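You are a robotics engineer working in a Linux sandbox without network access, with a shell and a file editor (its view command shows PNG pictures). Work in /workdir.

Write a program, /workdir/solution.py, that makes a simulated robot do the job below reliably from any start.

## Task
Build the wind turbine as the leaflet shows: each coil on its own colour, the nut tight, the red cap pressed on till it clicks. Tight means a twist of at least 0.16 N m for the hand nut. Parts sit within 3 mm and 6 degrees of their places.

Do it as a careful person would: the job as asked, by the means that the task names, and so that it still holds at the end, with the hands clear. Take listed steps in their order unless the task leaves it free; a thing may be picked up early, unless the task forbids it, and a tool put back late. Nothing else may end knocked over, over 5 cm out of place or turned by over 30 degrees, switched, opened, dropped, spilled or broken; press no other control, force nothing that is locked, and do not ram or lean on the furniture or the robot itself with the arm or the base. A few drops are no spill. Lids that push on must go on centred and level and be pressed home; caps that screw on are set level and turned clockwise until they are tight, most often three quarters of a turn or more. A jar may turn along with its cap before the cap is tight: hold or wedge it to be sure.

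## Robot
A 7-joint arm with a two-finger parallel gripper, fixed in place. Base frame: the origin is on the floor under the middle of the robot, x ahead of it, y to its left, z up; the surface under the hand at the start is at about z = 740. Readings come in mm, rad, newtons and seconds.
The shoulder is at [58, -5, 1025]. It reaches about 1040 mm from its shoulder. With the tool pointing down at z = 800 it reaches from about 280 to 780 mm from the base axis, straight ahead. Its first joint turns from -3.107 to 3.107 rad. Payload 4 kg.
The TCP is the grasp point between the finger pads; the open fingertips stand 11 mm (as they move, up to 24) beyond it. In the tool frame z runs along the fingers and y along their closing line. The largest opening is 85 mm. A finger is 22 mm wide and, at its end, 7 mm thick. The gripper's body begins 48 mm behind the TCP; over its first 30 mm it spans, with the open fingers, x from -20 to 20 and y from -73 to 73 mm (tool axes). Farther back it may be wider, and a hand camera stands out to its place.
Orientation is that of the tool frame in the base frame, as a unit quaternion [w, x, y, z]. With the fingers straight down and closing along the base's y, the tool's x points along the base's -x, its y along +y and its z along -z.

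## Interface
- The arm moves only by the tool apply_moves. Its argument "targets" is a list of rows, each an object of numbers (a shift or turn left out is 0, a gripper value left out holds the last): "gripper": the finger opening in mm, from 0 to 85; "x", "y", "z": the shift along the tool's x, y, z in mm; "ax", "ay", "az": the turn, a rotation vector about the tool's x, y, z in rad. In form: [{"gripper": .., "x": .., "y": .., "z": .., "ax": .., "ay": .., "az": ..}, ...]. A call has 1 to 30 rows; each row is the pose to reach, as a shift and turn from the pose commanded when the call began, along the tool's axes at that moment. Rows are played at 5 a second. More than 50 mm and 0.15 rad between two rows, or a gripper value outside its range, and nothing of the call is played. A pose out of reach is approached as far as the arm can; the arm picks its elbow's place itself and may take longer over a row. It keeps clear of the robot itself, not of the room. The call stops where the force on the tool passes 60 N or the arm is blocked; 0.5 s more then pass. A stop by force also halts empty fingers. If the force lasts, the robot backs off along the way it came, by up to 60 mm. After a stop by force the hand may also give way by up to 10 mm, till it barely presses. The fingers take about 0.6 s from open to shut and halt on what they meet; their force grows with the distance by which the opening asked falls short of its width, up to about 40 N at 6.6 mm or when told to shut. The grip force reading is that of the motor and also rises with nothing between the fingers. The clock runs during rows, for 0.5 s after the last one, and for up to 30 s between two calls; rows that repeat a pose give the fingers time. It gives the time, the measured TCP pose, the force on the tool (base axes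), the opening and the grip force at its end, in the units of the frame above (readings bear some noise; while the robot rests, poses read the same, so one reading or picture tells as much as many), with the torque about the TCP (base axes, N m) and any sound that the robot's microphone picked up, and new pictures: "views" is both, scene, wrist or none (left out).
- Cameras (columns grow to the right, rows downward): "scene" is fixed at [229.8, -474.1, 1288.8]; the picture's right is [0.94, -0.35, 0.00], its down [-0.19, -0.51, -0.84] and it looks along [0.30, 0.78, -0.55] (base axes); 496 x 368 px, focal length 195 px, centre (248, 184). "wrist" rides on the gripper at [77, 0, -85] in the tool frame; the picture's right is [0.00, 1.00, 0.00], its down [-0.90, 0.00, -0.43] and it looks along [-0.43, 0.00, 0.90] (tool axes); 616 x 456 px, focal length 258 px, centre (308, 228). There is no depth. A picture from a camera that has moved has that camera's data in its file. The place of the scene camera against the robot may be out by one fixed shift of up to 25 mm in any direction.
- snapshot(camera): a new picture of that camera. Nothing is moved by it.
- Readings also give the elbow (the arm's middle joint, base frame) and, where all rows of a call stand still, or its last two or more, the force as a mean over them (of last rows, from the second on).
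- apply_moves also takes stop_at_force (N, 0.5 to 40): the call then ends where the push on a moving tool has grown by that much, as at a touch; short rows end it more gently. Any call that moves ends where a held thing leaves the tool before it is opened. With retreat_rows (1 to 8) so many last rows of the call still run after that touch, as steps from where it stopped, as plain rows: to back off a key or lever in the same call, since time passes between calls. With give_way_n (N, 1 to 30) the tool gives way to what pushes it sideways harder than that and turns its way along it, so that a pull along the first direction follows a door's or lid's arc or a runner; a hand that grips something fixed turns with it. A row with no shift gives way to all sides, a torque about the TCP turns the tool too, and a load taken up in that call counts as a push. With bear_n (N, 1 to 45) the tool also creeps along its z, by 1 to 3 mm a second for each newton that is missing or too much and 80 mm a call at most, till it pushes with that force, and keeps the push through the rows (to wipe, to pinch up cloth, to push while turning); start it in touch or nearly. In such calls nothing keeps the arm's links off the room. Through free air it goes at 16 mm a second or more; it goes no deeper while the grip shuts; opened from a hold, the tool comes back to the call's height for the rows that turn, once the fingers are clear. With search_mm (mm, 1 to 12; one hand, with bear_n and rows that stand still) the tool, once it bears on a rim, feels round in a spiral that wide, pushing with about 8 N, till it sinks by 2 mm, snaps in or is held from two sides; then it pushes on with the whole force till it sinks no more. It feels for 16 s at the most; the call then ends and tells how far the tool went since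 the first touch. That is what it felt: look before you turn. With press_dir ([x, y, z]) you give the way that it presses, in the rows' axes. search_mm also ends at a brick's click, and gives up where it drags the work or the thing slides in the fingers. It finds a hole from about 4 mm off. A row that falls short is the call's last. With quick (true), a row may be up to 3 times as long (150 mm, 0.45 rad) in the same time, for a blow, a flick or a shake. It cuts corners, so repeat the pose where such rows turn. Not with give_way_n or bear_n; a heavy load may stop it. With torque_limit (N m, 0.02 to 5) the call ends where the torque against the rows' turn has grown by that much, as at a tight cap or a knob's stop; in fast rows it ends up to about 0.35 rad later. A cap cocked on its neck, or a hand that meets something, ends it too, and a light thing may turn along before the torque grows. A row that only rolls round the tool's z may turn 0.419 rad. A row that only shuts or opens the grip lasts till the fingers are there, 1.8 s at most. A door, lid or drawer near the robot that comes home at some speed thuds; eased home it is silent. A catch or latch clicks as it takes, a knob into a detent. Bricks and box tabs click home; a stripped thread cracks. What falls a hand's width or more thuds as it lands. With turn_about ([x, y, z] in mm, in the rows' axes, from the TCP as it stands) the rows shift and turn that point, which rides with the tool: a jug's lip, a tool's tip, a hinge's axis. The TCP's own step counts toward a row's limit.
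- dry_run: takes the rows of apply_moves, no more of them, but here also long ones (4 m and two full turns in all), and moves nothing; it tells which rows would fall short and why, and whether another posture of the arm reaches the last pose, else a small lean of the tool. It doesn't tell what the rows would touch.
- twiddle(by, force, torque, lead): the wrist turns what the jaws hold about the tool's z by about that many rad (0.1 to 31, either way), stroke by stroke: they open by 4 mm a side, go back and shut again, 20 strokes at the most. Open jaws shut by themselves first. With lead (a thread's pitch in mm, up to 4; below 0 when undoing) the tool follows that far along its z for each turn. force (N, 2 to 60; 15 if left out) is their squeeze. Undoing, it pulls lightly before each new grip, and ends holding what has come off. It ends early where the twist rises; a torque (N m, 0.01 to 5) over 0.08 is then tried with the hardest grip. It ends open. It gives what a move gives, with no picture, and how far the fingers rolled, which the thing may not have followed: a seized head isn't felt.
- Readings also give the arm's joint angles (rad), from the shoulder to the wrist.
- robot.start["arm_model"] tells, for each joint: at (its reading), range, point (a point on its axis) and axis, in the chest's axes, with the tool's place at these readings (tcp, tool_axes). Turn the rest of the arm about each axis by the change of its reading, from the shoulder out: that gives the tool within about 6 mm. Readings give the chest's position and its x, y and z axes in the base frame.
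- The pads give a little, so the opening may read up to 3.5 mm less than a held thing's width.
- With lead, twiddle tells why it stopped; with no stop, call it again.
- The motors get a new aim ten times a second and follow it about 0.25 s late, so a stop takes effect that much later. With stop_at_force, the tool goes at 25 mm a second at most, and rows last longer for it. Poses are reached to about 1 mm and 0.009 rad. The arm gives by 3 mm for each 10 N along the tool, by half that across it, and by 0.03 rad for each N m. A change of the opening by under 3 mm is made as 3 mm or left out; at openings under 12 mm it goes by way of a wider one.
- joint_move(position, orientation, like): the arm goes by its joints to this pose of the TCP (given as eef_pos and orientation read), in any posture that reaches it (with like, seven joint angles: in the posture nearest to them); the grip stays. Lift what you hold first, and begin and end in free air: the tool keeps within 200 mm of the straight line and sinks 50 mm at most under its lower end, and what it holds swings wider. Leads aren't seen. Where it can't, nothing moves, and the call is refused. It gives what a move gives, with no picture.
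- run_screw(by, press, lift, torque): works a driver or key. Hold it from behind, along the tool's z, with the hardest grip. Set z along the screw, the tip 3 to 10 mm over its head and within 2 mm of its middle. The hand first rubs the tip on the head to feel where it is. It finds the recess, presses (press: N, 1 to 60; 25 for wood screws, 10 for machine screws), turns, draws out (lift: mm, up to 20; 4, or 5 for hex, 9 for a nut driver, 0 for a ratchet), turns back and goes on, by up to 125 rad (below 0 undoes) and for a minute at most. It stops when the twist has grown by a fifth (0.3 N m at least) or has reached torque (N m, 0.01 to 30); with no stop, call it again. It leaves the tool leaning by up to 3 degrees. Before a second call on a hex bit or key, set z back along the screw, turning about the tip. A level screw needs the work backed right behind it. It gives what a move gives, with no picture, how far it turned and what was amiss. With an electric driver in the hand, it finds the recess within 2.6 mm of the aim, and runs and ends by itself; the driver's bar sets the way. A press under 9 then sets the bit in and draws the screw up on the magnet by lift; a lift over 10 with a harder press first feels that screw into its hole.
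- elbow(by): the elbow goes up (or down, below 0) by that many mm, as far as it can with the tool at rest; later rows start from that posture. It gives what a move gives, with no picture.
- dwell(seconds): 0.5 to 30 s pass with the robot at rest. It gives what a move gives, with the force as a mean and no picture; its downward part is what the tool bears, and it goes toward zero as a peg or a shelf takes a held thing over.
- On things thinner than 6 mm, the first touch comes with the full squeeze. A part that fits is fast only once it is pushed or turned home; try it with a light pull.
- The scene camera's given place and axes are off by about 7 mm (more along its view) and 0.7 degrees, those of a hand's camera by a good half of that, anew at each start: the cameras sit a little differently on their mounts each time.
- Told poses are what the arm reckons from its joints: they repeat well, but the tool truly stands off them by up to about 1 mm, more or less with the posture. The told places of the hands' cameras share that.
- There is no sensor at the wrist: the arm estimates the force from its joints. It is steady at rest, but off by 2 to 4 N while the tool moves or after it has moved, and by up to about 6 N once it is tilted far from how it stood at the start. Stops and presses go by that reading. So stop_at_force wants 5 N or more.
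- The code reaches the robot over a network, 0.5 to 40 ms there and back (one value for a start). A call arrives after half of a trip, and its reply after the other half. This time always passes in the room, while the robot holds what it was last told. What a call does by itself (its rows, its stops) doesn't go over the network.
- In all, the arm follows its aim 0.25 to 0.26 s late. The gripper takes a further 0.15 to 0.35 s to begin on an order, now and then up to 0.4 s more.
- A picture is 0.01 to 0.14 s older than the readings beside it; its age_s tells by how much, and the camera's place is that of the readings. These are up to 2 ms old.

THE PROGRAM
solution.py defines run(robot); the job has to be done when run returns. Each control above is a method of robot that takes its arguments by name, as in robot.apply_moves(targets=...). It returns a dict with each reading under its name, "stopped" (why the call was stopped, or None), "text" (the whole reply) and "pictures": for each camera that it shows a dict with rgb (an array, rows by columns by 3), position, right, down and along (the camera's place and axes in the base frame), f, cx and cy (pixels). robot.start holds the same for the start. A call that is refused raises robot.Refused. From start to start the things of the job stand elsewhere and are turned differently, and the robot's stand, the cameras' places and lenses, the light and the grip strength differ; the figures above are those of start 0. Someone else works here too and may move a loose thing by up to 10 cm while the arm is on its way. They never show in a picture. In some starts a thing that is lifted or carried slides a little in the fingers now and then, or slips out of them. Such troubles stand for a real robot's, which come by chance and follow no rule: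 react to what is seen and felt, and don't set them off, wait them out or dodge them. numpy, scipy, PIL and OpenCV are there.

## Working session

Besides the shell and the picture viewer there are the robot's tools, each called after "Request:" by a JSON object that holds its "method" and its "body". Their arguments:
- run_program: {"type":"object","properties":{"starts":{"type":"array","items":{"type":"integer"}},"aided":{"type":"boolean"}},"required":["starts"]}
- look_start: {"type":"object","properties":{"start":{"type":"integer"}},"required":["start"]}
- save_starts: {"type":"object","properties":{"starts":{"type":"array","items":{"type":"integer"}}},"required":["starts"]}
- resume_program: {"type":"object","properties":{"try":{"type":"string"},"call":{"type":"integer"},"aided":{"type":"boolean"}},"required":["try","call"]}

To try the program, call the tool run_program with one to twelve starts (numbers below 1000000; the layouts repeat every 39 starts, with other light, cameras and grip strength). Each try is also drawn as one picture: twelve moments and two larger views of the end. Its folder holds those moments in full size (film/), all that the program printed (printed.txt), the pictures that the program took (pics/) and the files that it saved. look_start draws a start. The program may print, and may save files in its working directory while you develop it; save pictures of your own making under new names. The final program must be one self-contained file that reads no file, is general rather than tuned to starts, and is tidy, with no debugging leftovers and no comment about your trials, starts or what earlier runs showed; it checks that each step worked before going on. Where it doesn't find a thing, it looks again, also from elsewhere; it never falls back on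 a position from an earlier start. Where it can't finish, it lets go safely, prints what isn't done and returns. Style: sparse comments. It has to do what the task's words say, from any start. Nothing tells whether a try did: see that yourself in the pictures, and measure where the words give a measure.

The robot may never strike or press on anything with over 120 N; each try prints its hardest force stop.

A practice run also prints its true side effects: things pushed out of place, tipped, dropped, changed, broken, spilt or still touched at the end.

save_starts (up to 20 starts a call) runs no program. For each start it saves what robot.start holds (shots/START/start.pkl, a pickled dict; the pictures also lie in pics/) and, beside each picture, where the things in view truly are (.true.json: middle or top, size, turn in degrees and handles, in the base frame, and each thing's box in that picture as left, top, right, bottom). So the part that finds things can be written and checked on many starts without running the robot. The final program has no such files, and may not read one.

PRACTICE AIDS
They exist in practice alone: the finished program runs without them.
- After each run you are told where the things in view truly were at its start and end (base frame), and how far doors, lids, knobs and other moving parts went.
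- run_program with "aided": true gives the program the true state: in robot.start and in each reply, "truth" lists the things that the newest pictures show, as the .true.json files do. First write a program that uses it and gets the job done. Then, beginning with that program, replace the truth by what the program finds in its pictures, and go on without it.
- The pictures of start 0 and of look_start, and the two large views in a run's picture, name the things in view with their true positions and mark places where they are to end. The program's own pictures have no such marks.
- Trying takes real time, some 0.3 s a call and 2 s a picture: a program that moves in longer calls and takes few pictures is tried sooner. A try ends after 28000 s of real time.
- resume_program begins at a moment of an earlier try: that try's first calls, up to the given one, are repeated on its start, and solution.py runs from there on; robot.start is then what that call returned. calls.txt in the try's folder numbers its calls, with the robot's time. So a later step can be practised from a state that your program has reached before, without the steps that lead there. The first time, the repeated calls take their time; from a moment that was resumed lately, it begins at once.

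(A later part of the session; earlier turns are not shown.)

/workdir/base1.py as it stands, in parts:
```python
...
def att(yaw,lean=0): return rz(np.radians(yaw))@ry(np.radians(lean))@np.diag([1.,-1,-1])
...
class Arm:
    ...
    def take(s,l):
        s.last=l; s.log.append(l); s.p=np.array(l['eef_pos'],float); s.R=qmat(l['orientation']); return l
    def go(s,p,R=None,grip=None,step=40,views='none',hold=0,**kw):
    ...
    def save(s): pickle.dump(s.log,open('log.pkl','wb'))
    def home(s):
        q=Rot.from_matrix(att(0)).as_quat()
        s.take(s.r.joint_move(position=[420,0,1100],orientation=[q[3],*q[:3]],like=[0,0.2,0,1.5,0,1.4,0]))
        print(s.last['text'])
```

View /workdir/v/a.png

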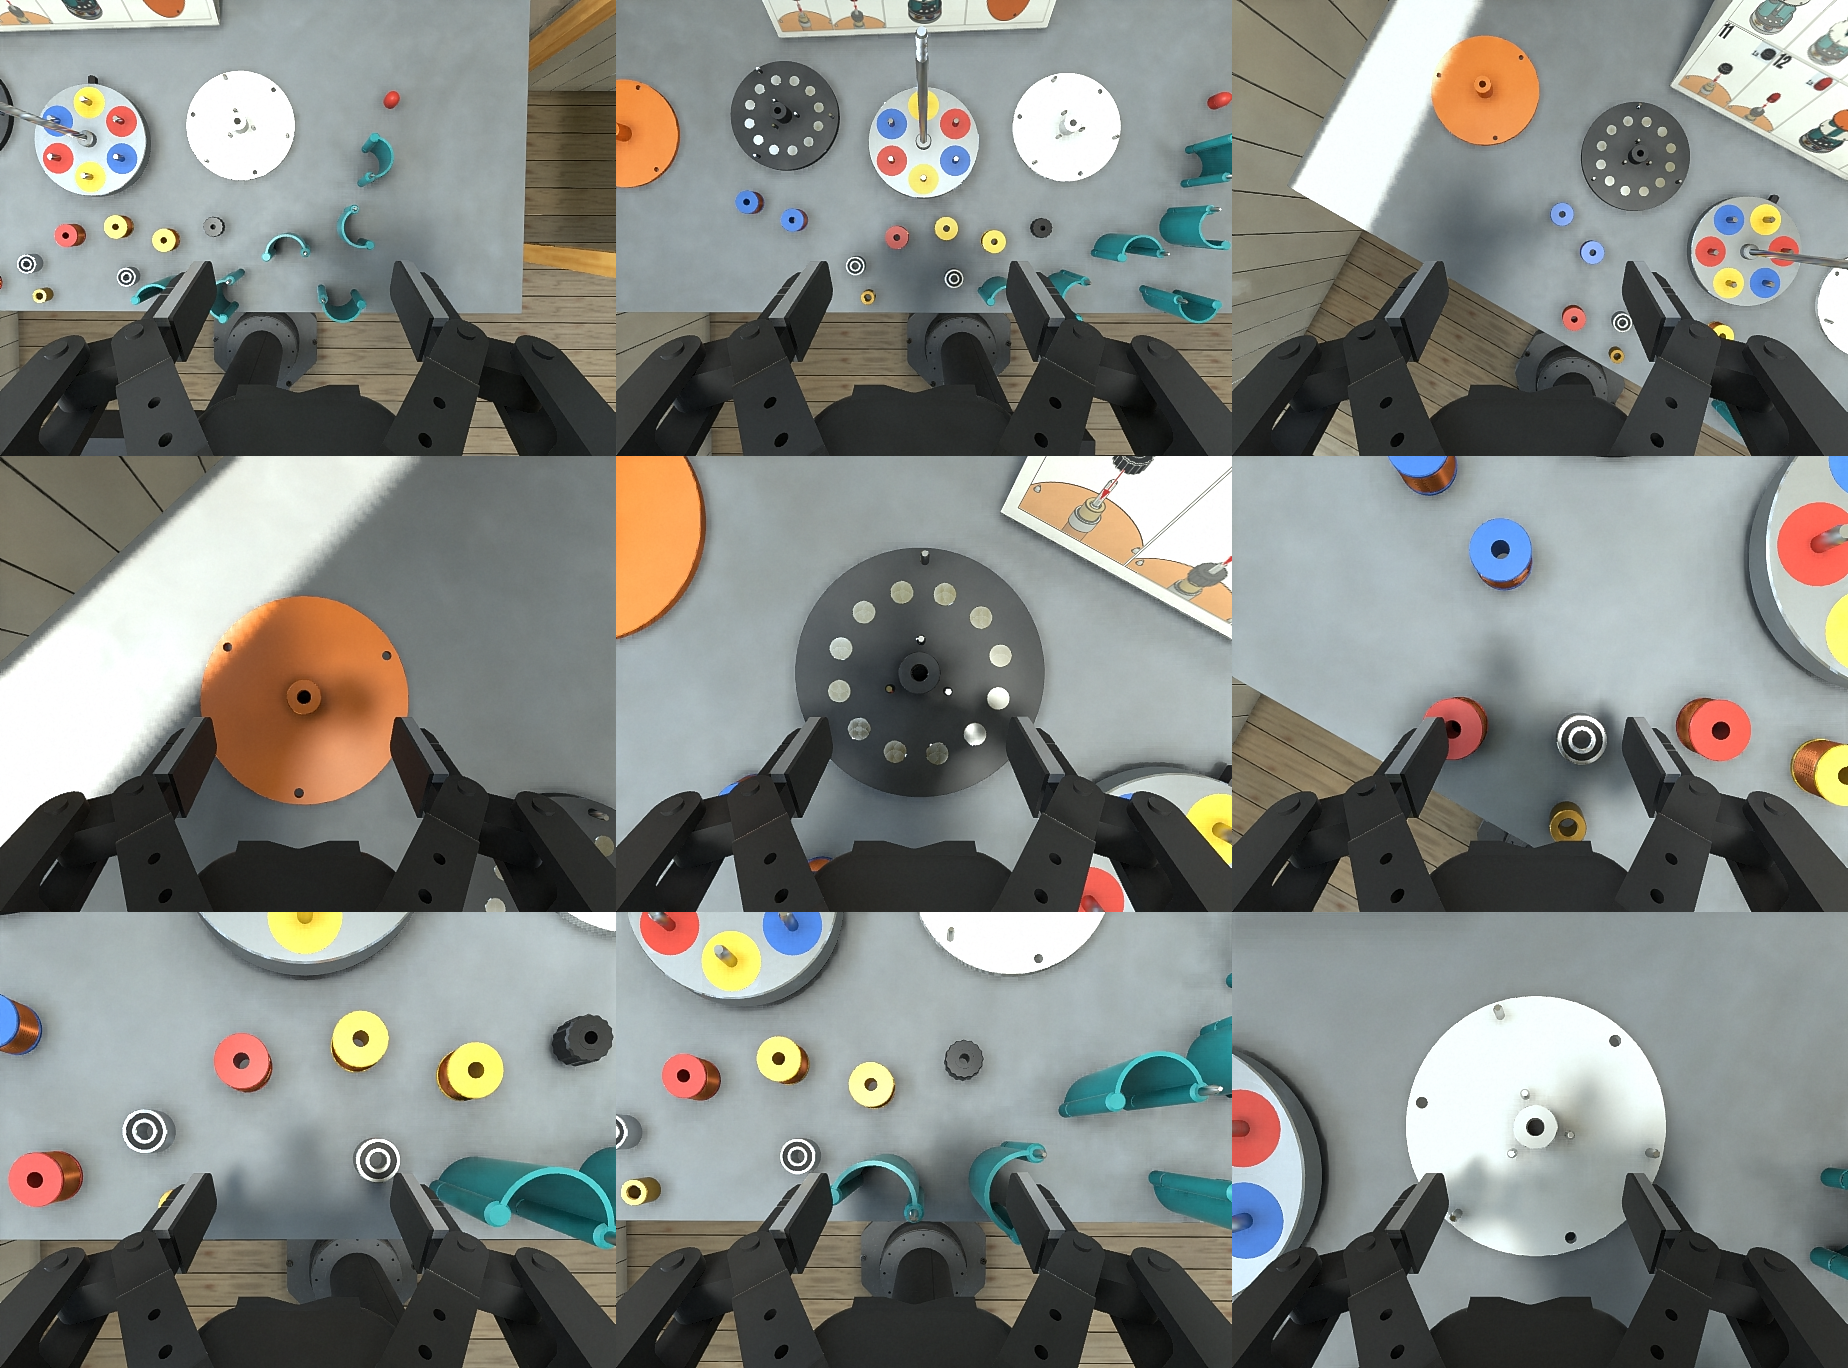

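```bash
cd /workdir
cat base1.py > solution.py; cat >> solution.py <<'E'
def run(robot):
    np.set_printoptions(suppress=True,linewidth=200)
    a=Arm(robot)
    a.home()
    def jm(p,yaw,lean=0,pic=True):
        q=Rot.from_matrix(att(yaw,lean)).as_quat(); az=np.arctan2(p[1],p[0]-60)
        a.take(robot.joint_move(position=[float(v) for v in p],orientation=[q[3],*q[:3]],like=[az,0.6,0,1.4,0,1.2,np.radians(yaw)-az]))
        print('jm',p,a.last['eef_pos'],a.last['joint angles'],a.last['clock'])
        if pic: a.take(robot.snapshot(camera='wrist'))
    jm([500,250,1000],0)
    print(a.last['text'])
    cp=a.p.copy(); cR=a.R.copy()
    def step(d,n=1,hold=0):
        nonlocal cp
        d=np.array(d,float); t=cR.T@d
        rows=[dict(zip('xyz',map(float,t*min(i+1,n)/n))) for i in range(n+hold)]
        l=a.take(robot.apply_moves(targets=rows)); cp=cp+d
        print('step',d,n,hold,np.round(a.p-cp,1),np.round(Rot.from_matrix(a.R@cR.T).as_rotvec(),3),l['ft_force'],l['joint angles'])
    step([0,0,-100],3); step([0,0,0]); step([0,0,0],1,5)
    l=robot.dwell(seconds=3); print(np.round(l['eef_pos']-cp,1))
    for d in ([0,0,-10],[0,0,-10],[0,0,-2],[.5,0,0],[.5,0,0],[.5,0,0],[-.5,0,0],[-.5,0,0],[0,.5,0],[0,.5,0],[0,-.5,0],[0,-.5,0],[0,0,-5],[0,.5,-5],[0,0,-5],[0,-.5,-5],[0,0,-5],[.5,0,-5],[-.5,0,-5],[0,0,5],[0,0,5],[0,0,-5]): step(d)
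    step([0,0,-20],10); step([0,0,20],10); step([0,0,-20],1,3)
    a.go([480,200,1040],att(0))
    S=np.array([640,150,0])
    def at(ang,r,z): return S+[r*np.cos(np.radians(ang)),r*np.sin(np.radians(ang)),z]
    jm(at(130,70,1040),130)
    a.go(at(130,80,850),views='wrist',hold=1)
    a.go(at(130,90,830),att(130,35),views='wrist',hold=1)
    a.go(at(130,30,1000),att(130,35),views='wrist',hold=1)
    a.go(at(130,0,1020),att(130,0),views='wrist',hold=1)
    for yaw in (60,0,-60,-130):
        a.go(at(130,0,1020),att(yaw,0),views='wrist',hold=1)
    a.go(at(-130,30,1000),att(-130,35),views='wrist',hold=1)
    a.go(at(-130,90,830),att(-130,35),views='wrist',hold=1)
    a.go(at(-130,80,850),att(-130,0),views='wrist',hold=1)
    a.go([668,-76,830],att(-90,0),views='wrist',hold=1)
    a.go([668,-76,790],att(-90,0),views='wrist',hold=1)
    a.go([668,-76,790],att(-50,30),views='wrist',hold=1)
    a.go([668,-150,860],att(-50,0))
    a.go([605,-281,840],att(-50,0),views='wrist',hold=1)
    a.go([605,-281,840],att(40,0),views='wrist',hold=1)
    a.go([605,-281,840],att(100,25),views='wrist',hold=1)
    a.go([715,-305,850],att(70,0))
    a.go([715,-305,785],att(70,0),views='wrist',hold=1)
    a.go([715,-305,785],att(90,35),views='wrist',hold=1)
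    a.go([715,-305,860],att(70,0))
    a.go([509,-35,860],att(70,0))
    a.go([509,-35,790],att(70,0),views='wrist',hold=1,grip=50)
    a.go([509,-35,785],att(80,35),views='wrist',hold=1)
    a.go([470,100,860],att(70,0))
    a.go([400,240,785],att(70,0),views='wrist',hold=1,grip=85)
    a.go([400,240,785],att(100,35),views='wrist',hold=1)
    a.go([500,368,830],att(90,0))
    a.go([685,368,830],att(90,0),views='wrist',hold=1)
    a.go([685,368,795],att(30,0),views='wrist',hold=1)
    a.go([685,368,795],att(120,35),views='wrist',hold=1)
    a.go([600,550,830],att(170,35))
    a.go([658,625,800],att(200,38),views='wrist',hold=1)
    for g in (60,36,24,4):
        a.go([658,625,800],att(200,38),views='wrist',hold=4,grip=g)
    a.save()
E
```

```text
(no output)
```

Request:
{"method": "run_program", "body": {"starts": [0], "aided": true}}

```text
start 0: the program crashed; ended at 10 s after 3 calls; force stops 0; side effects: none; picture: runs/006_start0/film.png
truly, at the start (base frame, mm): turbine base middle [647.0, 150.0, 864.0], turned -90.0 degrees; red coil middle [494.0, 191.0, 748.0], turned 74.0 degrees; yellow coil middle [488.0, 40.0, 748.0], turned 64.0 degrees; blue coil middle [521.0, 354.0, 748.0], turned -26.0 degrees; red coil middle [417.0, 327.0, 748.0], turned -100.0 degrees; yellow coil middle [508.0, 114.0, 748.0], turned -76.0 degrees; blue coil middle [549.0, 424.0, 748.0], turned 11.0 degrees; ball bearing middle [429.0, 102.0, 746.0], turned -163.0 degrees; magnet disc middle [685.0, 368.0, 753.0], turned -92.0 degrees; wind scoop middle [413.0, 28.0, 775.0], turned -102.0 degrees; wind scoop middle [483.0, -151.0, 775.0], turned -83.0 degrees; wind scoop middle [396.0, -229.0, 775.0], turned 82.0 degrees; wind scoop middle [411.0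, -59.0, 775.0], turned -10.0 degrees; wind scoop middle [605.0, -281.0, 775.0], turned 173.0 degrees; wind scoop middle [506.0, -246.0, 775.0], turned 24.0 degrees; pegged disc middle [668.0, -76.0, 751.0], turned -43.0 degrees
truly, at the end (base frame, mm): turbine base middle [647.0, 150.0, 864.0], turned -90.0 degrees; red coil middle [494.0, 191.0, 748.0], turned 74.0 degrees; yellow coil middle [488.0, 40.0, 748.0], turned 64.0 degrees; blue coil middle [521.0, 354.0, 748.0], turned -26.0 degrees; red coil middle [417.0, 327.0, 748.0], turned -100.0 degrees; yellow coil middle [508.0, 114.0, 748.0], turned -76.0 degrees; blue coil middle [549.0, 424.0, 748.0], turned 11.0 degrees; ball bearing middle [429.0, 102.0, 746.0], turned -163.0 degrees; magnet disc middle [685.0, 368.0, 753.0], turned -92.0 degrees; wind scoop middle [413.0, 28.0, 775.0], turned -102.0 degrees; wind scoop middle [483.0, -151.0, 775.0], turned -83.0 degrees; wind scoop middle [396.0, -229.0, 775.0], turned 82.0 degrees; wind scoop middle [411.0, -59.0, 775.0], turned -10.0 degrees; wind scoop middle [605.0, -281.0, 775.0], turned 173.0 degrees; wind scoop middle [506.0, -246.0, 775.0], turned 24.0 degrees; pegged disc middle [668.0, -76.0, 751.0], turned -43.0 degrees
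clock: 7.6
eef_pos: [419.9, 0.2, 1099.8]
orientation: [-0.001, 1.0, -0.001, -0.001]
ft_force: [0.3, 0.4, -0.6]
wrist_torque: [0.05, 0.11, -0.05]
grip_width: 85.1
grip_force: 0.1
joint angles: [-0.063, 0.115, -0.068, 1.562, 0.007, 1.464, -0.007]
elbow: [107.9, -7.9, 1443.1]
chest position: [0.0, -0.0, 1024.8]
chest axes: [[1.0, 0.0, 0.0], [0.0, 1.0, 0.0], [0.0, 0.0, 1.0]]
jm [500, 250, 1000] [500.1, 250.1, 999.9] [0.501, 0.506, -0.021, 1.333, 0.01, 1.304, -0.522] 9.9
Traceback (most recent call last):
  File "solution.py", line 41, in run
    jm([500,250,1000],0)
    ~~^^^^^^^^^^^^^^^^^^
  File "solution.py", line 40, in jm
    if pic: a.take(robot.snapshot(camera='wrist'))
            ~~~~~~^^^^^^^^^^^^^^^^^^^^^^^^^^^^^^^^
  File "solution.py", line 12, in take
    s.last=l; s.log.append(l); s.p=np.array(l['eef_pos'],float); s.R=qmat(l['orientation']); return l
                                            ~^^^^^^^^^^^
KeyError: 'eef_pos'
```

```bash
cd /workdir; d=$(ls -d runs/* | tail -1); echo $d; grep -vE "^[0-9]+ " $d/printed.txt | sed -n 13,60p | tr -s ' ' | cut -c1-170
```

```text
runs/006_start0
Traceback (most recent call last):
 File "solution.py", line 41, in run
 jm([500,250,1000],0)
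 ~~^^^^^^^^^^^^^^^^^^
 File "solution.py", line 40, in jm
 if pic: a.take(robot.snapshot(camera='wrist'))
 ~~~~~~^^^^^^^^^^^^^^^^^^^^^^^^^^^^^^^^
 File "solution.py", line 12, in take
 s.last=l; s.log.append(l); s.p=np.array(l['eef_pos'],float); s.R=qmat(l['orientation']); return l
 ~^^^^^^^^^^^
KeyError: 'eef_pos'
```

```bash
cd /workdir; sed -i "s/if pic: a.take(robot.snapshot(camera='wrist'))/if pic: a.take({**a.last,**robot.snapshot(camera='wrist')})/" solution.py
```

```text
(no output)
```

Request:
{"method": "run_program", "body": {"starts": [0], "aided": true}}

```text
start 0: the program ran to its end; ended at 127 s after 73 calls; force stops 0; side effects: none; picture: runs/007_start0/film.png
truly, at the start (base frame, mm): turbine base middle [647.0, 150.0, 864.0], turned -90.0 degrees; red coil middle [494.0, 191.0, 748.0], turned 74.0 degrees; yellow coil middle [488.0, 40.0, 748.0], turned 64.0 degrees; blue coil middle [521.0, 354.0, 748.0], turned -26.0 degrees; red coil middle [417.0, 327.0, 748.0], turned -100.0 degrees; yellow coil middle [508.0, 114.0, 748.0], turned -76.0 degrees; blue coil middle [549.0, 424.0, 748.0], turned 11.0 degrees; ball bearing middle [429.0, 102.0, 746.0], turned -163.0 degrees; magnet disc middle [685.0, 368.0, 753.0], turned -92.0 degrees; wind scoop middle [413.0, 28.0, 775.0], turned -102.0 degrees; wind scoop middle [483.0, -151.0, 775.0], turned -83.0 degrees; wind scoop middle [396.0, -229.0, 775.0], turned 82.0 degrees; wind scoop middle [411.0, -59.0, 775.0], turned -10.0 degrees; wind scoop middle [605.0, -281.0, 775.0], turned 173.0 degrees; wind scoop middle [506.0, -246.0, 775.0], turned 24.0 degrees; pegged disc middle [668.0, -76.0, 751.0], turned -43.0 degrees
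truly, at the end (base frame, mm): turbine base middle [647.0, 150.0, 864.0], turned -90.0 degrees; red coil middle [494.0, 191.0, 748.0], turned 74.0 degrees; yellow coil middle [488.0, 40.0, 748.0], turned 64.0 degrees; blue coil middle [521.0, 354.0, 748.0], turned -26.0 degrees; red coil middle [417.0, 327.0, 748.0], turned -100.0 degrees; yellow coil middle [508.0, 114.0, 748.0], turned -76.0 degrees; magnet disc middle [685.0, 368.0, 753.0], turned -92.0 degrees; wind scoop middle [413.0, 28.0, 775.0], turned -102.0 degrees; wind scoop middle [483.0, -151.0, 775.0], turned -83.0 degrees; wind scoop middle [396.0, -229.0, 775.0], turned 82.0 degrees; wind scoop middle [411.0, -59.0, 775.0], turned -10.0 degrees; wind scoop middle [605.0, -281.0, 775.0], turned 173.0 degrees; wind scoop middle [506.0, -246.0, 775.0], turned 24.0 degrees; pegged disc middle [668.0, -76.0, 751.0], turned -43.0 degrees; cover disc middle [744.0, 655.0, 751.0], turned 161.0 degrees; hand nut middle [509.0, -35.0, 747.0], turned -122.0 degrees
 76.5 -173.6  -32.6] [ 0.685  0.125 -2.099] [0.5, 0.1, -0.1] 85.1 None [ 0.59  1.44  0.54  0.04 -0.46  1.7   0.22]
clock: 115.3
eef_pos: [676.5, 376.4, 797.4]
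orientation: [0.041, 0.925, 0.378, -0.007]
ft_force: [0.5, 0.1, -0.1]
wrist_torque: [0.13, 0.12, -0.1]
grip_width: 85.1
grip_force: 0.2
joint angles: [0.592, 1.436, 0.541, 0.042, -0.459, 1.696, 0.215]
elbow: [410.0, 227.9, 1078.0]
out of reach, approached as far as the arm can: row 2 (row 2: joint 4 at its end (1 is at the shoulder); short by 13.0 mm and 0.14 rad)
joints allow a turn about the tool's z of: [3.316, -2.793]
chest position: [0.0, -0.0, 1024.8]
chest axes: [[1.0, 0.0, 0.0], [0.0, 1.0, 0.0], [0.0, 0.0, 1.0]]
68 [658. 625. 800.] err [  15.7 -237.4   -3.2] [ 0.734  0.356 -2.447] [1.2, 0.4, -0.3] 85.1 None [ 0.62  1.44  0.58  0.03 -0.46  1.69  0.31]
clock: 116.8
eef_pos: [673.7, 387.6, 796.8]
orientation: [0.062, 0.898, 0.435, 0.0]
ft_force: [1.2, 0.4, -0.3]
wrist_torque: [0.0, 0.2, -0.03]
grip_width: 85.1
grip_force: 0.1
joint angles: [0.623, 1.443, 0.581, 0.026, -0.456, 1.693, 0.307]
elbow: [403.0, 238.9, 1075.1]
out of reach, approached as far as the arm can: row 2 (row 2: joint 4 at its end (1 is at the shoulder); short by 14.0 mm and 0.14 rad)
joints allow a turn about the tool's z of: [3.316, -2.618]
chest position: [0.0, -0.0, 1024.8]
chest axes: [[1.0, 0.0, 0.0], [0.0, 1.0, 0.0], [0.0, 0.0, 1.0]]
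69 [658. 625. 800.] err [  12.1 -213.8   -3.5] [ 0.668  0.315 -2.179] [1.1, 0.0, -0.6] 60.2 None [ 0.7   1.45  0.83  0.03 -0.61  1.66  0.51]
clock: 118.8
eef_pos: [670.1, 411.2, 796.5]
orientation: [0.107, 0.83, 0.547, 0.013]
ft_force: [1.1, 0.0, -0.6]
wrist_torque: [0.07, 0.06, -0.19]
grip_width: 60.2
grip_force: 0.2
joint angles: [0.696, 1.449, 0.833, 0.028, -0.614, 1.665, 0.511]
elbow: [386.1, 262.0, 1071.0]
out of reach, approached as far as the arm can: row 3 (row 3: joint 4 at its end (1 is at the shoulder); short by 14.0 mm and 0.14 rad)
joints allow a turn about the tool's z of: [3.491, -2.443]
chest position: [0.0, -0.0, 1024.8]
chest axes: [[1.0, 0.0, 0.0], [0.0, 1.0, 0.0], [0.0, 0.0, 1.0]]
70 [658. 625. 800.] err [ 0.5 -0.4  1.2] [ 0.009  0.001 -0.006] [0.3, -0.1, 0.5] 35.8 None [ 1.21  1.43  1.25  0.67 -1.05  0.84  2.83]
71 [658. 625. 800.] err [0.1 0.2 0.5] [-0.008 -0.002  0.003] [1.5, -0.3, -0.3] 24.0 None [ 1.2   1.44  1.25  0.65 -1.04  0.85  2.83]
72 [658. 625. 800.] err [ 0.2  0.2 -0.5] [0.005 0.002 0.001] [1.7, 0.7, 0.2] 4.5 None [ 1.2   1.43  1.24  0.66 -1.05  0.84  2.84]
```

```bash
cd /workdir; d=$(ls -d runs/* | tail -1); echo $d; grep -E "^(step|\[|out of)" $d/printed.txt | tr -s ' ' | cut -c1-170
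```

```text
runs/007_start0
step [ 0. 0. -100.] 3 0 [0.5 0. 0.7] [0. 0. 0.] [1.7, -1.1, 1.2] [0.499, 0.6, -0.021, 1.511, 0.012, 1.03, -0.525]
step [0. 0. 0.] 1 0 [ 0. -0.2 0.2] [0. 0. 0.] [1.5, -0.5, 0.5] [0.499, 0.6, -0.021, 1.515, 0.012, 1.028, -0.525]
step [0. 0. 0.] 1 5 [ 0. -0.2 0.3] [0. 0. 0.] [1.4, -0.5, 0.5] [0.499, 0.6, -0.021, 1.513, 0.012, 1.028, -0.525]
[ 0. -0.1 0.3]
step [ 0. 0. -10.] 1 0 [ 0.5 -0.1 0.2] [0. 0. 0.] [0.6, 0.1, 0.3] [0.501, 0.614, -0.021, 1.527, 0.014, 1.004, -0.525]
step [ 0. 0. -10.] 1 0 [ 0.2 -0.1 0.2] [0. 0. 0.] [0.4, -0.6, -0.7] [0.501, 0.627, -0.021, 1.539, 0.014, 0.977, -0.525]
step [ 0. 0. -2.] 1 0 [ 0.2 0. -0.3] [0. 0. 0.] [-0.4, -0.9, -0.8] [0.501, 0.63, -0.021, 1.543, 0.014, 0.97, -0.525]
step [0.5 0. 0. ] 1 0 [-0.3 -0.1 0. ] [0. 0. 0.] [-0.3, -0.9, -0.8] [0.501, 0.63, -0.021, 1.543, 0.014, 0.97, -0.525]
step [0.5 0. 0. ] 1 0 [ 0.2 -0.5 0.1] [-0. -0. -0.002] [-0.3, -0.4, -0.4] [0.499, 0.63, -0.021, 1.539, 0.014, 0.972, -0.524]
step [0.5 0. 0. ] 1 0 [-0.3 -0.4 -0.1] [0. 0. 0.] [-0.3, -0.4, -0.5] [0.499, 0.63, -0.021, 1.539, 0.014, 0.972, -0.524]
step [-0.5 0. 0. ] 1 0 [ 0.1 -0.4 0. ] [0. 0. 0.] [-0.4, -0.3, -0.4] [0.499, 0.63, -0.021, 1.539, 0.014, 0.972, -0.524]
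step [-0.5 0. 0. ] 1 0 [-0.1 -0.2 0. ] [0. 0. 0.] [0.7, 0.3, -1.0] [0.501, 0.63, -0.021, 1.543, 0.014, 0.97, -0.525]
step [0. 0.5 0. ] 1 0 [ 0. -0.8 0.1] [0. 0. 0.] [0.7, 0.3, -1.0] [0.501, 0.63, -0.021, 1.543, 0.014, 0.97, -0.525]
step [0. 0.5 0. ] 1 0 [ 0.3 0. -0.1] [0. 0. 0.] [-0.4, -0.7, -0.8] [0.503, 0.632, -0.021, 1.539, 0.014, 0.972, -0.527]
step [ 0. -0.5 0. ] 1 0 [ 0.3 0.4 -0.1] [0. 0. 0.] [-0.4, -0.8, -0.8] [0.501, 0.63, -0.021, 1.539, 0.014, 0.972, -0.527]
step [ 0. -0.5 0. ] 1 0 [ 0. -0.2 0.1] [-0. -0. -0.002] [-0.1, -0.7, 0.2] [0.501, 0.63, -0.021, 1.543, 0.014, 0.97, -0.525]
step [ 0. 0. -5.] 1 0 [ 0. -0.2 0.3] [0. 0. 0.] [1.7, -0.8, -0.4] [0.501, 0.637, -0.021, 1.548, 0.014, 0.96, -0.525]
step [ 0. 0.5 -5. ] 1 0 [-0.1 -0.5 -0.1] [0. 0. 0.] [0.3, 0.8, -0.3] [0.501, 0.644, -0.021, 1.553, 0.014, 0.946, -0.525]
step [ 0. 0. -5.] 1 0 [ 0.2 -0.2 0. ] [0. 0. 0.] [1.2, -1.3, 0.2] [0.501, 0.651, -0.019, 1.557, 0.014, 0.934, -0.525]
step [ 0. -0.5 -5. ] 1 0 [-0.1 0.3 0.1] [0. 0. 0.] [0.0, -0.1, 0.2] [0.501, 0.658, -0.019, 1.564, 0.014, 0.922, -0.525]
step [ 0. 0. -5.] 1 0 [0. 0.1 0.2] [0. 0. 0.] [-0.9, -2.0, 0.7] [0.501, 0.665, -0.019, 1.569, 0.014, 0.909, -0.525]
step [ 0.5 0. -5. ] 1 0 [-0.3 0. 0.1] [0. 0. 0.] [0.2, 0.7, 1.0] [0.501, 0.674, -0.019, 1.574, 0.014, 0.897, -0.525]
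step [-0.5 0. -5. ] 1 0 [0.4 0.2 0.3] [0. 0. 0.] [1.1, -0.4, 0.0] [0.501, 0.681, -0.019, 1.578, 0.014, 0.885, -0.525]
step [0. 0. 5.] 1 0 [0. 0.2 0.6] [ 0. -0.002 0. ] [-0.5, -0.7, -0.2] [0.501, 0.672, -0.019, 1.574, 0.014, 0.895, -0.525]
step [0. 0. 5.] 1 0 [0.2 0.1 0. ] [0. 0. 0.] [0.5, -0.6, -0.6] [0.501, 0.665, -0.019, 1.569, 0.014, 0.909, -0.525]
step [ 0. 0. -5.] 1 0 [ 0.2 -0.5 0. ] [-0. -0. -0.002] [1.0, 0.1, 0.9] [0.501, 0.672, -0.019, 1.576, 0.014, 0.895, -0.525]
step [ 0. 0. -20.] 10 0 [0. 0. 0.3] [0. 0. 0.] [2.4, -0.4, 0.7] [0.503, 0.703, -0.017, 1.593, 0.014, 0.848, -0.527]
step [ 0. 0. 20.] 10 0 [0.2 0.2 0.1] [ 0. -0.002 0. ] [-0.2, 0.5, 0.0] [0.501, 0.672, -0.019, 1.574, 0.014, 0.895, -0.525]
step [ 0. 0. -20.] 1 3 [-0.3 0.2 -0.3] [0. 0. 0.] [0.8, -1.2, -0.5] [0.503, 0.703, -0.017, 1.595, 0.014, 0.846, -0.525]
out of reach, approached as far as the arm can: row 2 (row 2: joint 4 at its end (1 is at the shoulder); short by 3.0 mm and 0.157 rad)
out of reach, approached as far as the arm can: row 2 (row 2: joint 4 at its end (1 is at the shoulder); short by 13.0 mm and 0.14 rad)
out of reach, approached as far as the arm can: row 2 (row 2: joint 4 at its end (1 is at the shoulder); short by 14.0 mm and 0.14 rad)
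out of reach, approached as far as the arm can: row 3 (row 3: joint 4 at its end (1 is at the shoulder); short by 14.0 mm and 0.14 rad)
```

```bash
cd /workdir
python - <<'E'
from PIL import Image, ImageDraw
import pickle, numpy as np
L=pickle.load(open('runs/007_start0/log.pkl','rb'))
idx=[i for i,l in enumerate(L) if 'wrist' in l['pictures']]
print(idx)
for i in range(60,len(L)): print(i,L[i]['eef_pos'],[t['centre'] for t in L[i]['truth'] if 'cover' in t['name']])
idx=[37,38,39,40,47,48,49,51,53,56,60,63]
M=Image.new('RGB',(616*3,380*4))
for i,k in enumerate(idx):
    if 'wrist' not in L[k]['pictures']: k+=1
    im=Image.fromarray(L[k]['pictures']['wrist']['rgb']).crop((0,50,616,430)); ImageDraw.Draw(im).text((5,5),str(k),fill='red'); M.paste(im,(i%3*616,i//3*380))
M.save('v/a.png')
E
```

```text
[0, 3, 34, 35, 36, 37, 38, 39, 40, 41, 42, 43, 44, 45, 46, 47, 48, 50, 51, 52, 54, 55, 58, 59, 61, 62, 64, 65, 66, 68, 69, 70, 71, 72]
60 [468.8, 100.8, 859.4] [[658.0, 625.0, 751.0]]
61 [399.5, 239.6, 785.4] [[658.0, 625.0, 751.0]]
62 [401.1, 239.7, 785.4] [[658.0, 625.0, 751.0]]
63 [499.8, 368.1, 829.2] [[658.0, 625.0, 751.0]]
64 [684.7, 368.2, 829.0] []
65 [685.5, 367.4, 794.8] [[658.0, 625.0, 751.0]]
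66 [683.2, 367.5, 794.9] [[658.0, 625.0, 751.0]]
67 [676.5, 376.4, 797.4] [[658.0, 625.0, 751.0]]
68 [673.7, 387.6, 796.8] [[658.0, 625.0, 751.0]]
69 [670.1, 411.2, 796.5] [[658.0, 625.0, 751.0]]
70 [658.5, 624.6, 801.2] [[744.0, 655.0, 751.0]]
71 [658.1, 625.2, 800.5] [[744.0, 655.0, 751.0]]
72 [658.2, 625.2, 799.5] [[744.0, 655.0, 751.0]]Traceback (most recent call last):
  File "<stdin>", line 11, in <module>
KeyError: 'wrist'
```

View /workdir/v/a.png

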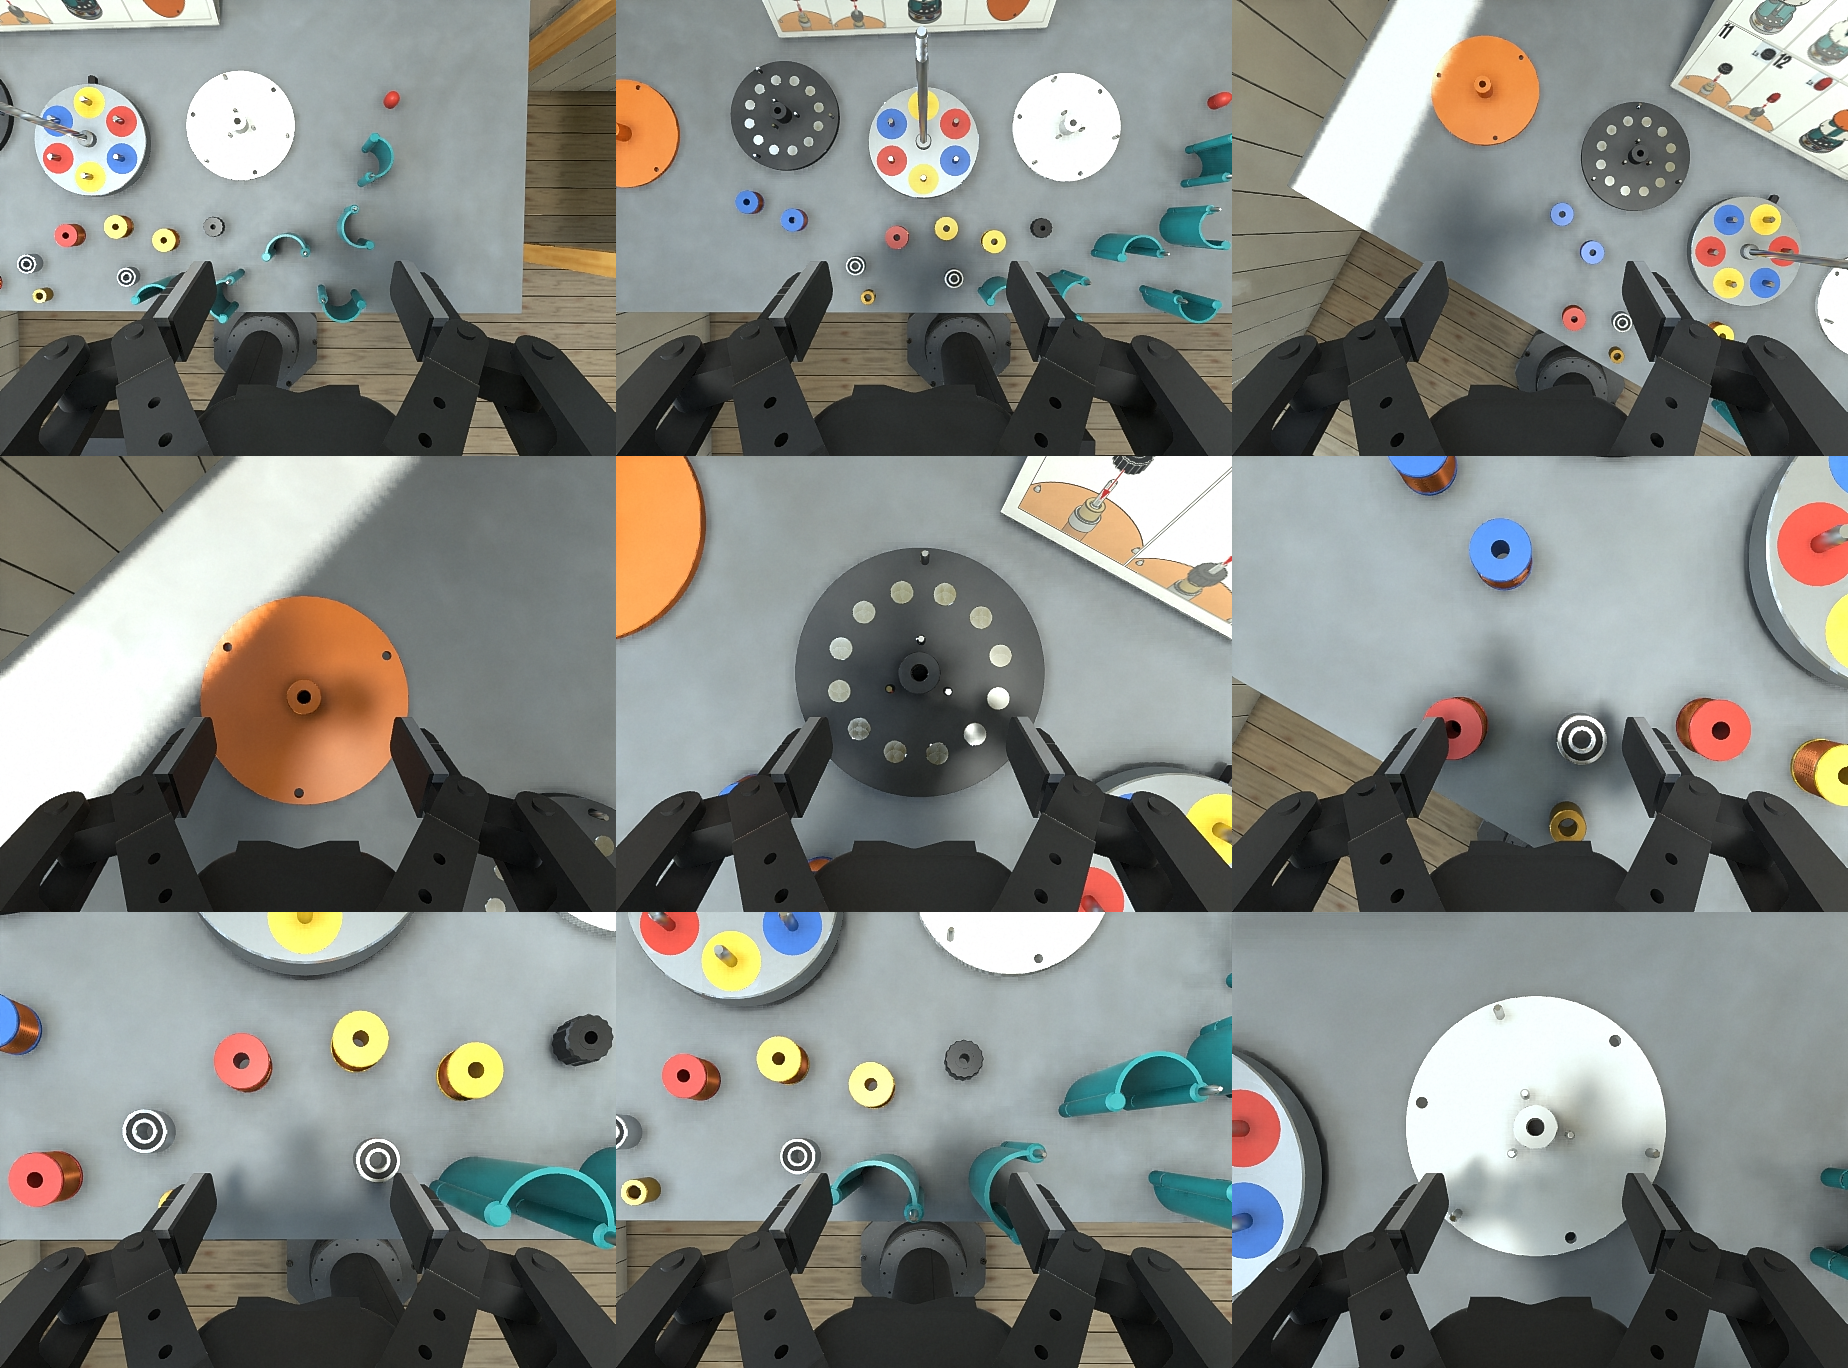

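```bash
cd /workdir; python - <<'E'
from PIL import Image, ImageDraw
import pickle, numpy as np
L=pickle.load(open('runs/007_start0/log.pkl','rb'))
idx=[35,36,37,38,47,48,50,52,54,55,58,59,61,62,65,66]
M=Image.new('RGB',(440*4,360*4))
for i,k in enumerate(idx):
    im=Image.fromarray(L[k]['pictures']['wrist']['rgb']).crop((188,140,428,336)).resize((440,360),Image.LANCZOS).rotate(180); ImageDraw.Draw(im).text((5,5),str(k),fill='red'); M.paste(im,(i%4*440,i//4*360))
M.save('v/a.png')
E
```

```text
(no output)
```

View /workdir/v/a.png

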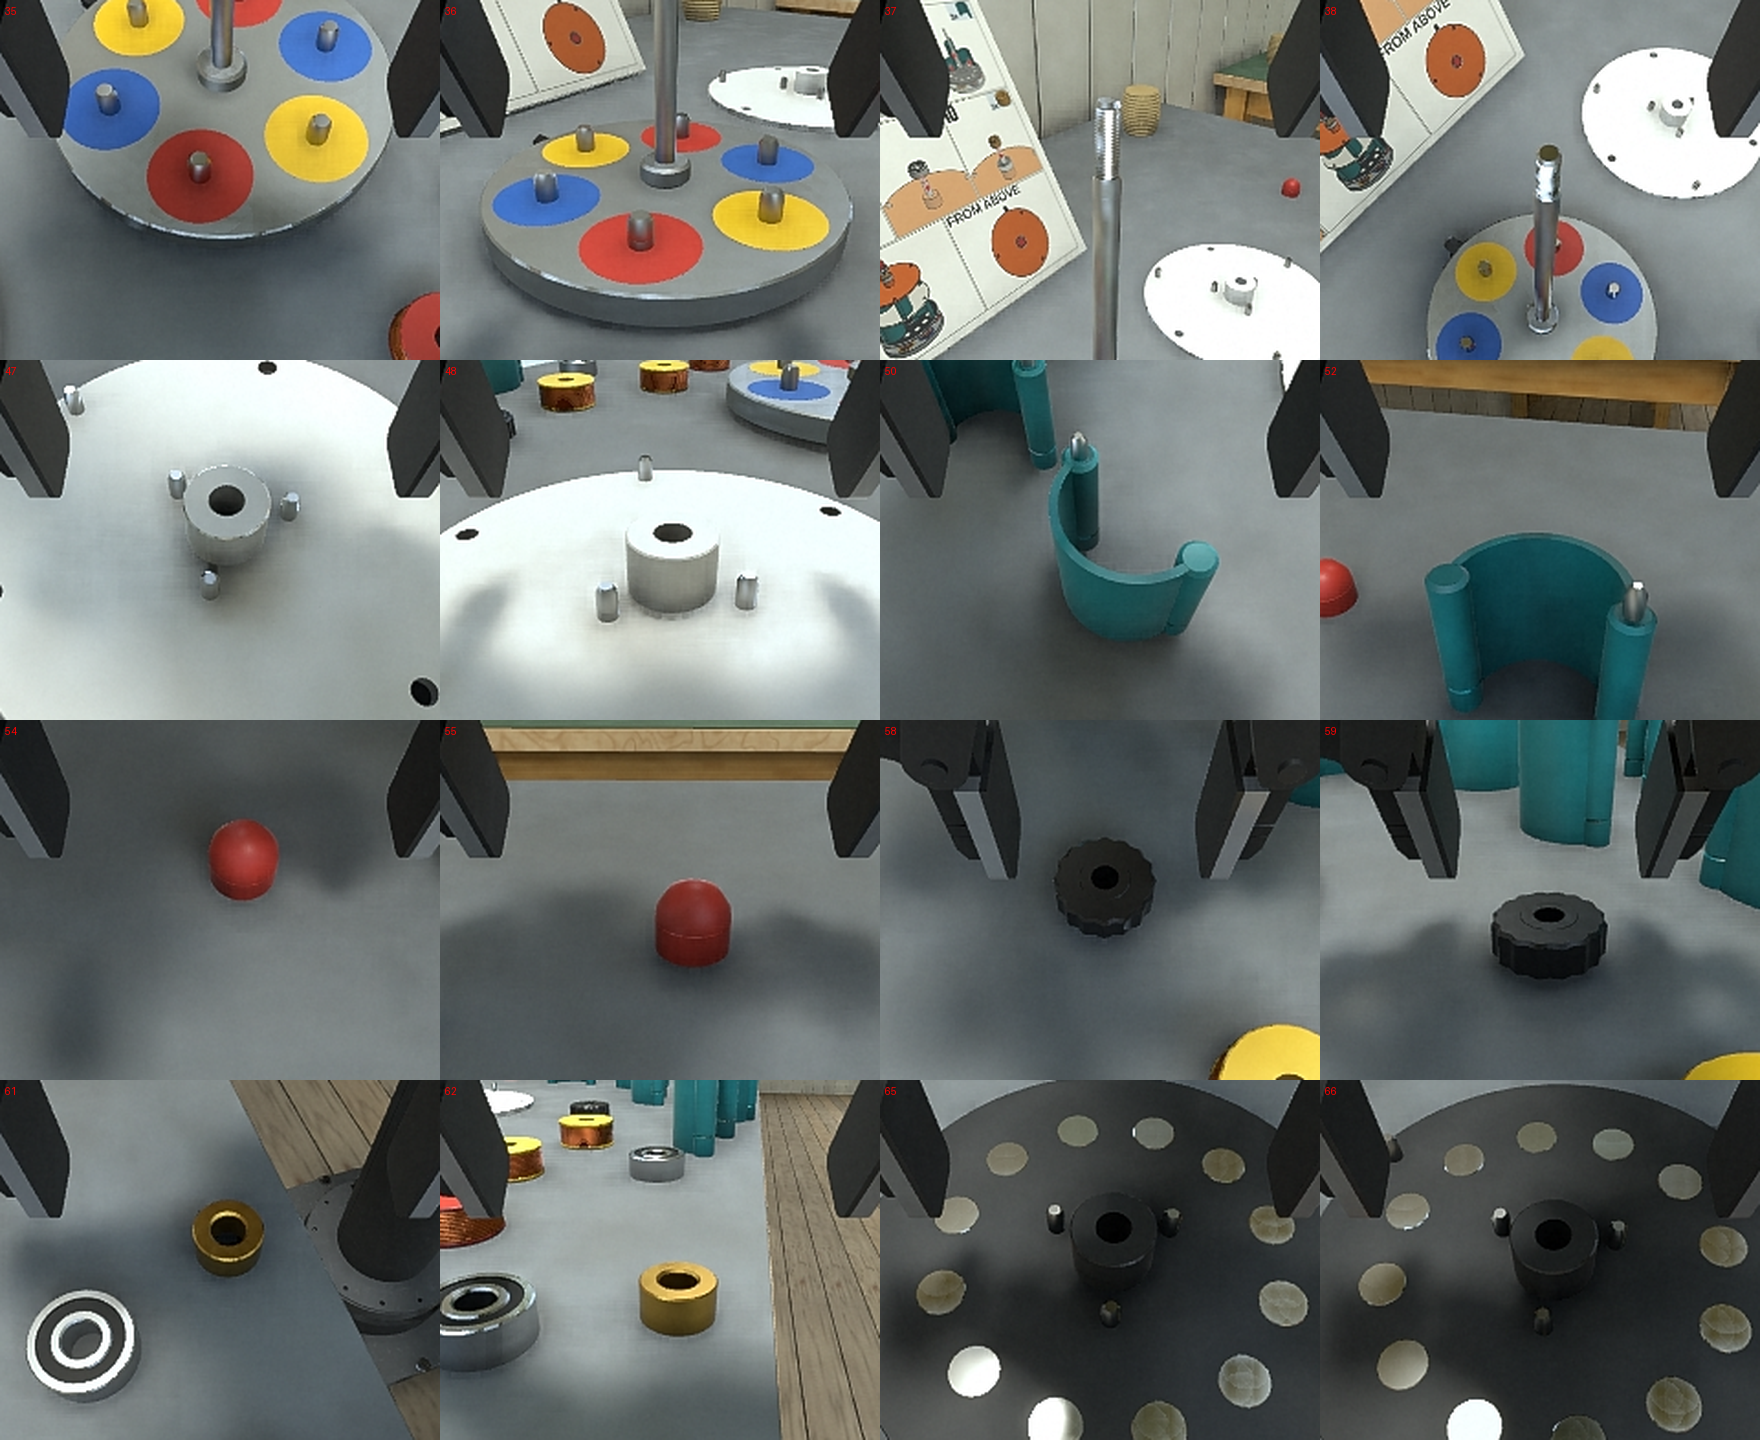

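```bash
cd /workdir; cat > meas.py <<'E'
import pickle, numpy as np, cv2
from scipy.spatial.transform import Rotation as Rot
from scipy.optimize import least_squares
from scipy.ndimage import map_coordinates
np.set_printoptions(suppress=True,precision=2,linewidth=200)
L=pickle.load(open('runs/007_start0/log.pkl','rb')); L2=pickle.load(open('runs/005_start0/log.pkl','rb'))
V={i:l for i,l in enumerate(L) if 'wrist' in l['pictures']}; V.update({100+i:l for i,l in enumerate(L2) if 'wrist' in l['pictures']})
def pose(l,m,eef=False):
    c=l['pictures']['wrist']; C=np.c_[c['right'],c['down'],c['along']]
    o=np.array(l['eef_pos'])-C@[0,33.3,109.3] if eef else c['position']
    return C@Rot.from_rotvec(m[3:6]/100).as_matrix(),o+C@m[:3]
def proj(l,m,P,eef=False):
    C,o=pose(l,m,eef); X=(P-o)@C; x=X[...,:2]/np.maximum(X[...,2:],1)
    x=x*(1+m[7]/100*(x**2).sum(-1,keepdims=True))
    return x*(257.9+m[6])+[308+m[8],228+m[9]]
def free(uv):
    u,v=uv.T; return (u>4)&(u<611)&(v>4)&((v<252)|((abs(u-304)<80)&(v<375)))
def samp(im,uv): return map_coordinates(im,[uv[...,1],uv[...,0]],order=1,mode='nearest')
def edge(im,uv,n,reach,sign):
    t=np.arange(-reach,reach+.01,.25); pts=uv[:,None]+n[:,None]*t[None,:,None]
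    if im.ndim==3: g=np.sqrt(sum((samp(im[...,k],pts+n[:,None]*.75)-samp(im[...,k],pts-n[:,None]*.75))**2 for k in range(3)))
    else: g=sign*(samp(im,pts+n[:,None]*.75)-samp(im,pts-n[:,None]*.75))
    k=g.argmax(1); ok=(k>0)&(k<len(t)-1); k=np.clip(k,1,len(t)-2); i=np.arange(len(k))
    a,b,c=g[i,k-1],g[i,k],g[i,k+1]; d=np.clip((a-c)/(2*(a-2*b+c)-1e-9),-1,1)
    return uv+n*(t[k]+.25*d)[:,None],ok&(b>5)
A=np.linspace(0,2*np.pi,40,endpoint=False); U=np.c_[np.cos(A),np.sin(A),0*A]; T=np.c_[-np.sin(A),np.cos(A),0*A]
def normals(l,m,P,T,U):
    uv=proj(l,m,P); t=proj(l,m,P+.1*T)-uv; n=np.c_[t[:,1],-t[:,0]]; n/=np.linalg.norm(n,axis=1)[:,None]+1e-12
    return uv,n*np.sign(((proj(l,m,P+.1*U)-uv)*n).sum(1))[:,None]
def rgb(l): return cv2.GaussianBlur(l['pictures']['wrist']['rgb'].astype(np.float32),(0,0),.6)
def patches(b): return np.concatenate([b[:3]+b[4]*np.array([np.cos(b[3]+k*np.pi/3),np.sin(b[3]+k*np.pi/3),0])+b[5]*U for k in range(6)])
if __name__=='__main__':
  for eef,full in ((False,True),(True,True),(True,False),(False,False)):
    m=np.zeros(10); b=np.array([640,150,754,0,56,22.5]); ks=[0,3,35,36,38,39,40,41,42,44,45,46,64,120,121,122,127]
    for reach in (9,6,3,2):
        obs=[]
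        for k in ks:
            l=V[k]; im=rgb(l); s=im.max(2)-im.min(2)
            uv,n=normals(l,m,patches(b),np.tile(T,(6,1)),np.tile(U,(6,1))); q,ok=edge(s,uv,n,reach,-1); ok&=free(uv); obs.append((l,q[ok],n[ok],ok))
        def res(x,split=False):
            P=patches(x[10:]); r=[((proj(l,x[:10],P[ok],eef)-q)*n).sum(1) for l,q,n,ok in obs]
            return r if split else np.r_[np.concatenate(r),(x[6:10]-[0,0,-.5,-.5])*(0 if full else 1e3)]
        x=least_squares(res,np.r_[m,b],loss='soft_l1',f_scale=.4).x; m,b=x[:10],x[10:]
    print(eef,full,m,b); print(np.array([np.median(abs(r)) if len(r) else -1 for r in res(x,True)]))
  np.save('m0.npy',m)
E
python meas.py
```

```text
False True [ 2.7   3.43 -5.63 -0.86 -0.24 -0.18  0.74  0.06 -0.72 -1.27] [640.64 150.18 758.48   0.    56.06  23.28]
[0.19 0.14 0.19 0.26 0.08 0.12 0.12 0.17 0.15 0.22 0.15 0.32 0.43 0.16 0.16 0.11 0.29]
True True [ 2.94  3.88 -5.06 -0.95 -0.24 -0.19  0.29  0.06 -0.51 -0.91] [640.16 150.52 758.59   0.    56.    23.25]
[0.18 0.12 0.17 0.23 0.07 0.12 0.14 0.13 0.11 0.21 0.13 0.22 0.19 0.15 0.26 0.11 0.33]
True False [ 2.94  3.93 -4.75 -1.08 -0.24 -0.19  0.    0.   -0.5  -0.5 ] [640.16 150.52 758.61   0.    56.    23.25]
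[0.18 0.1  0.17 0.21 0.07 0.13 0.15 0.13 0.11 0.21 0.13 0.27 0.11 0.16 0.26 0.16 0.4 ]
False False [ 2.83  3.5  -4.91 -1.13 -0.21 -0.16  0.    0.   -0.5  -0.5 ] [640.64 150.18 758.5    0.    56.07  23.28]
[0.15 0.16 0.19 0.25 0.11 0.13 0.13 0.18 0.13 0.19 0.18 0.5  0.25 0.18 0.15 0.26 0.68]
```

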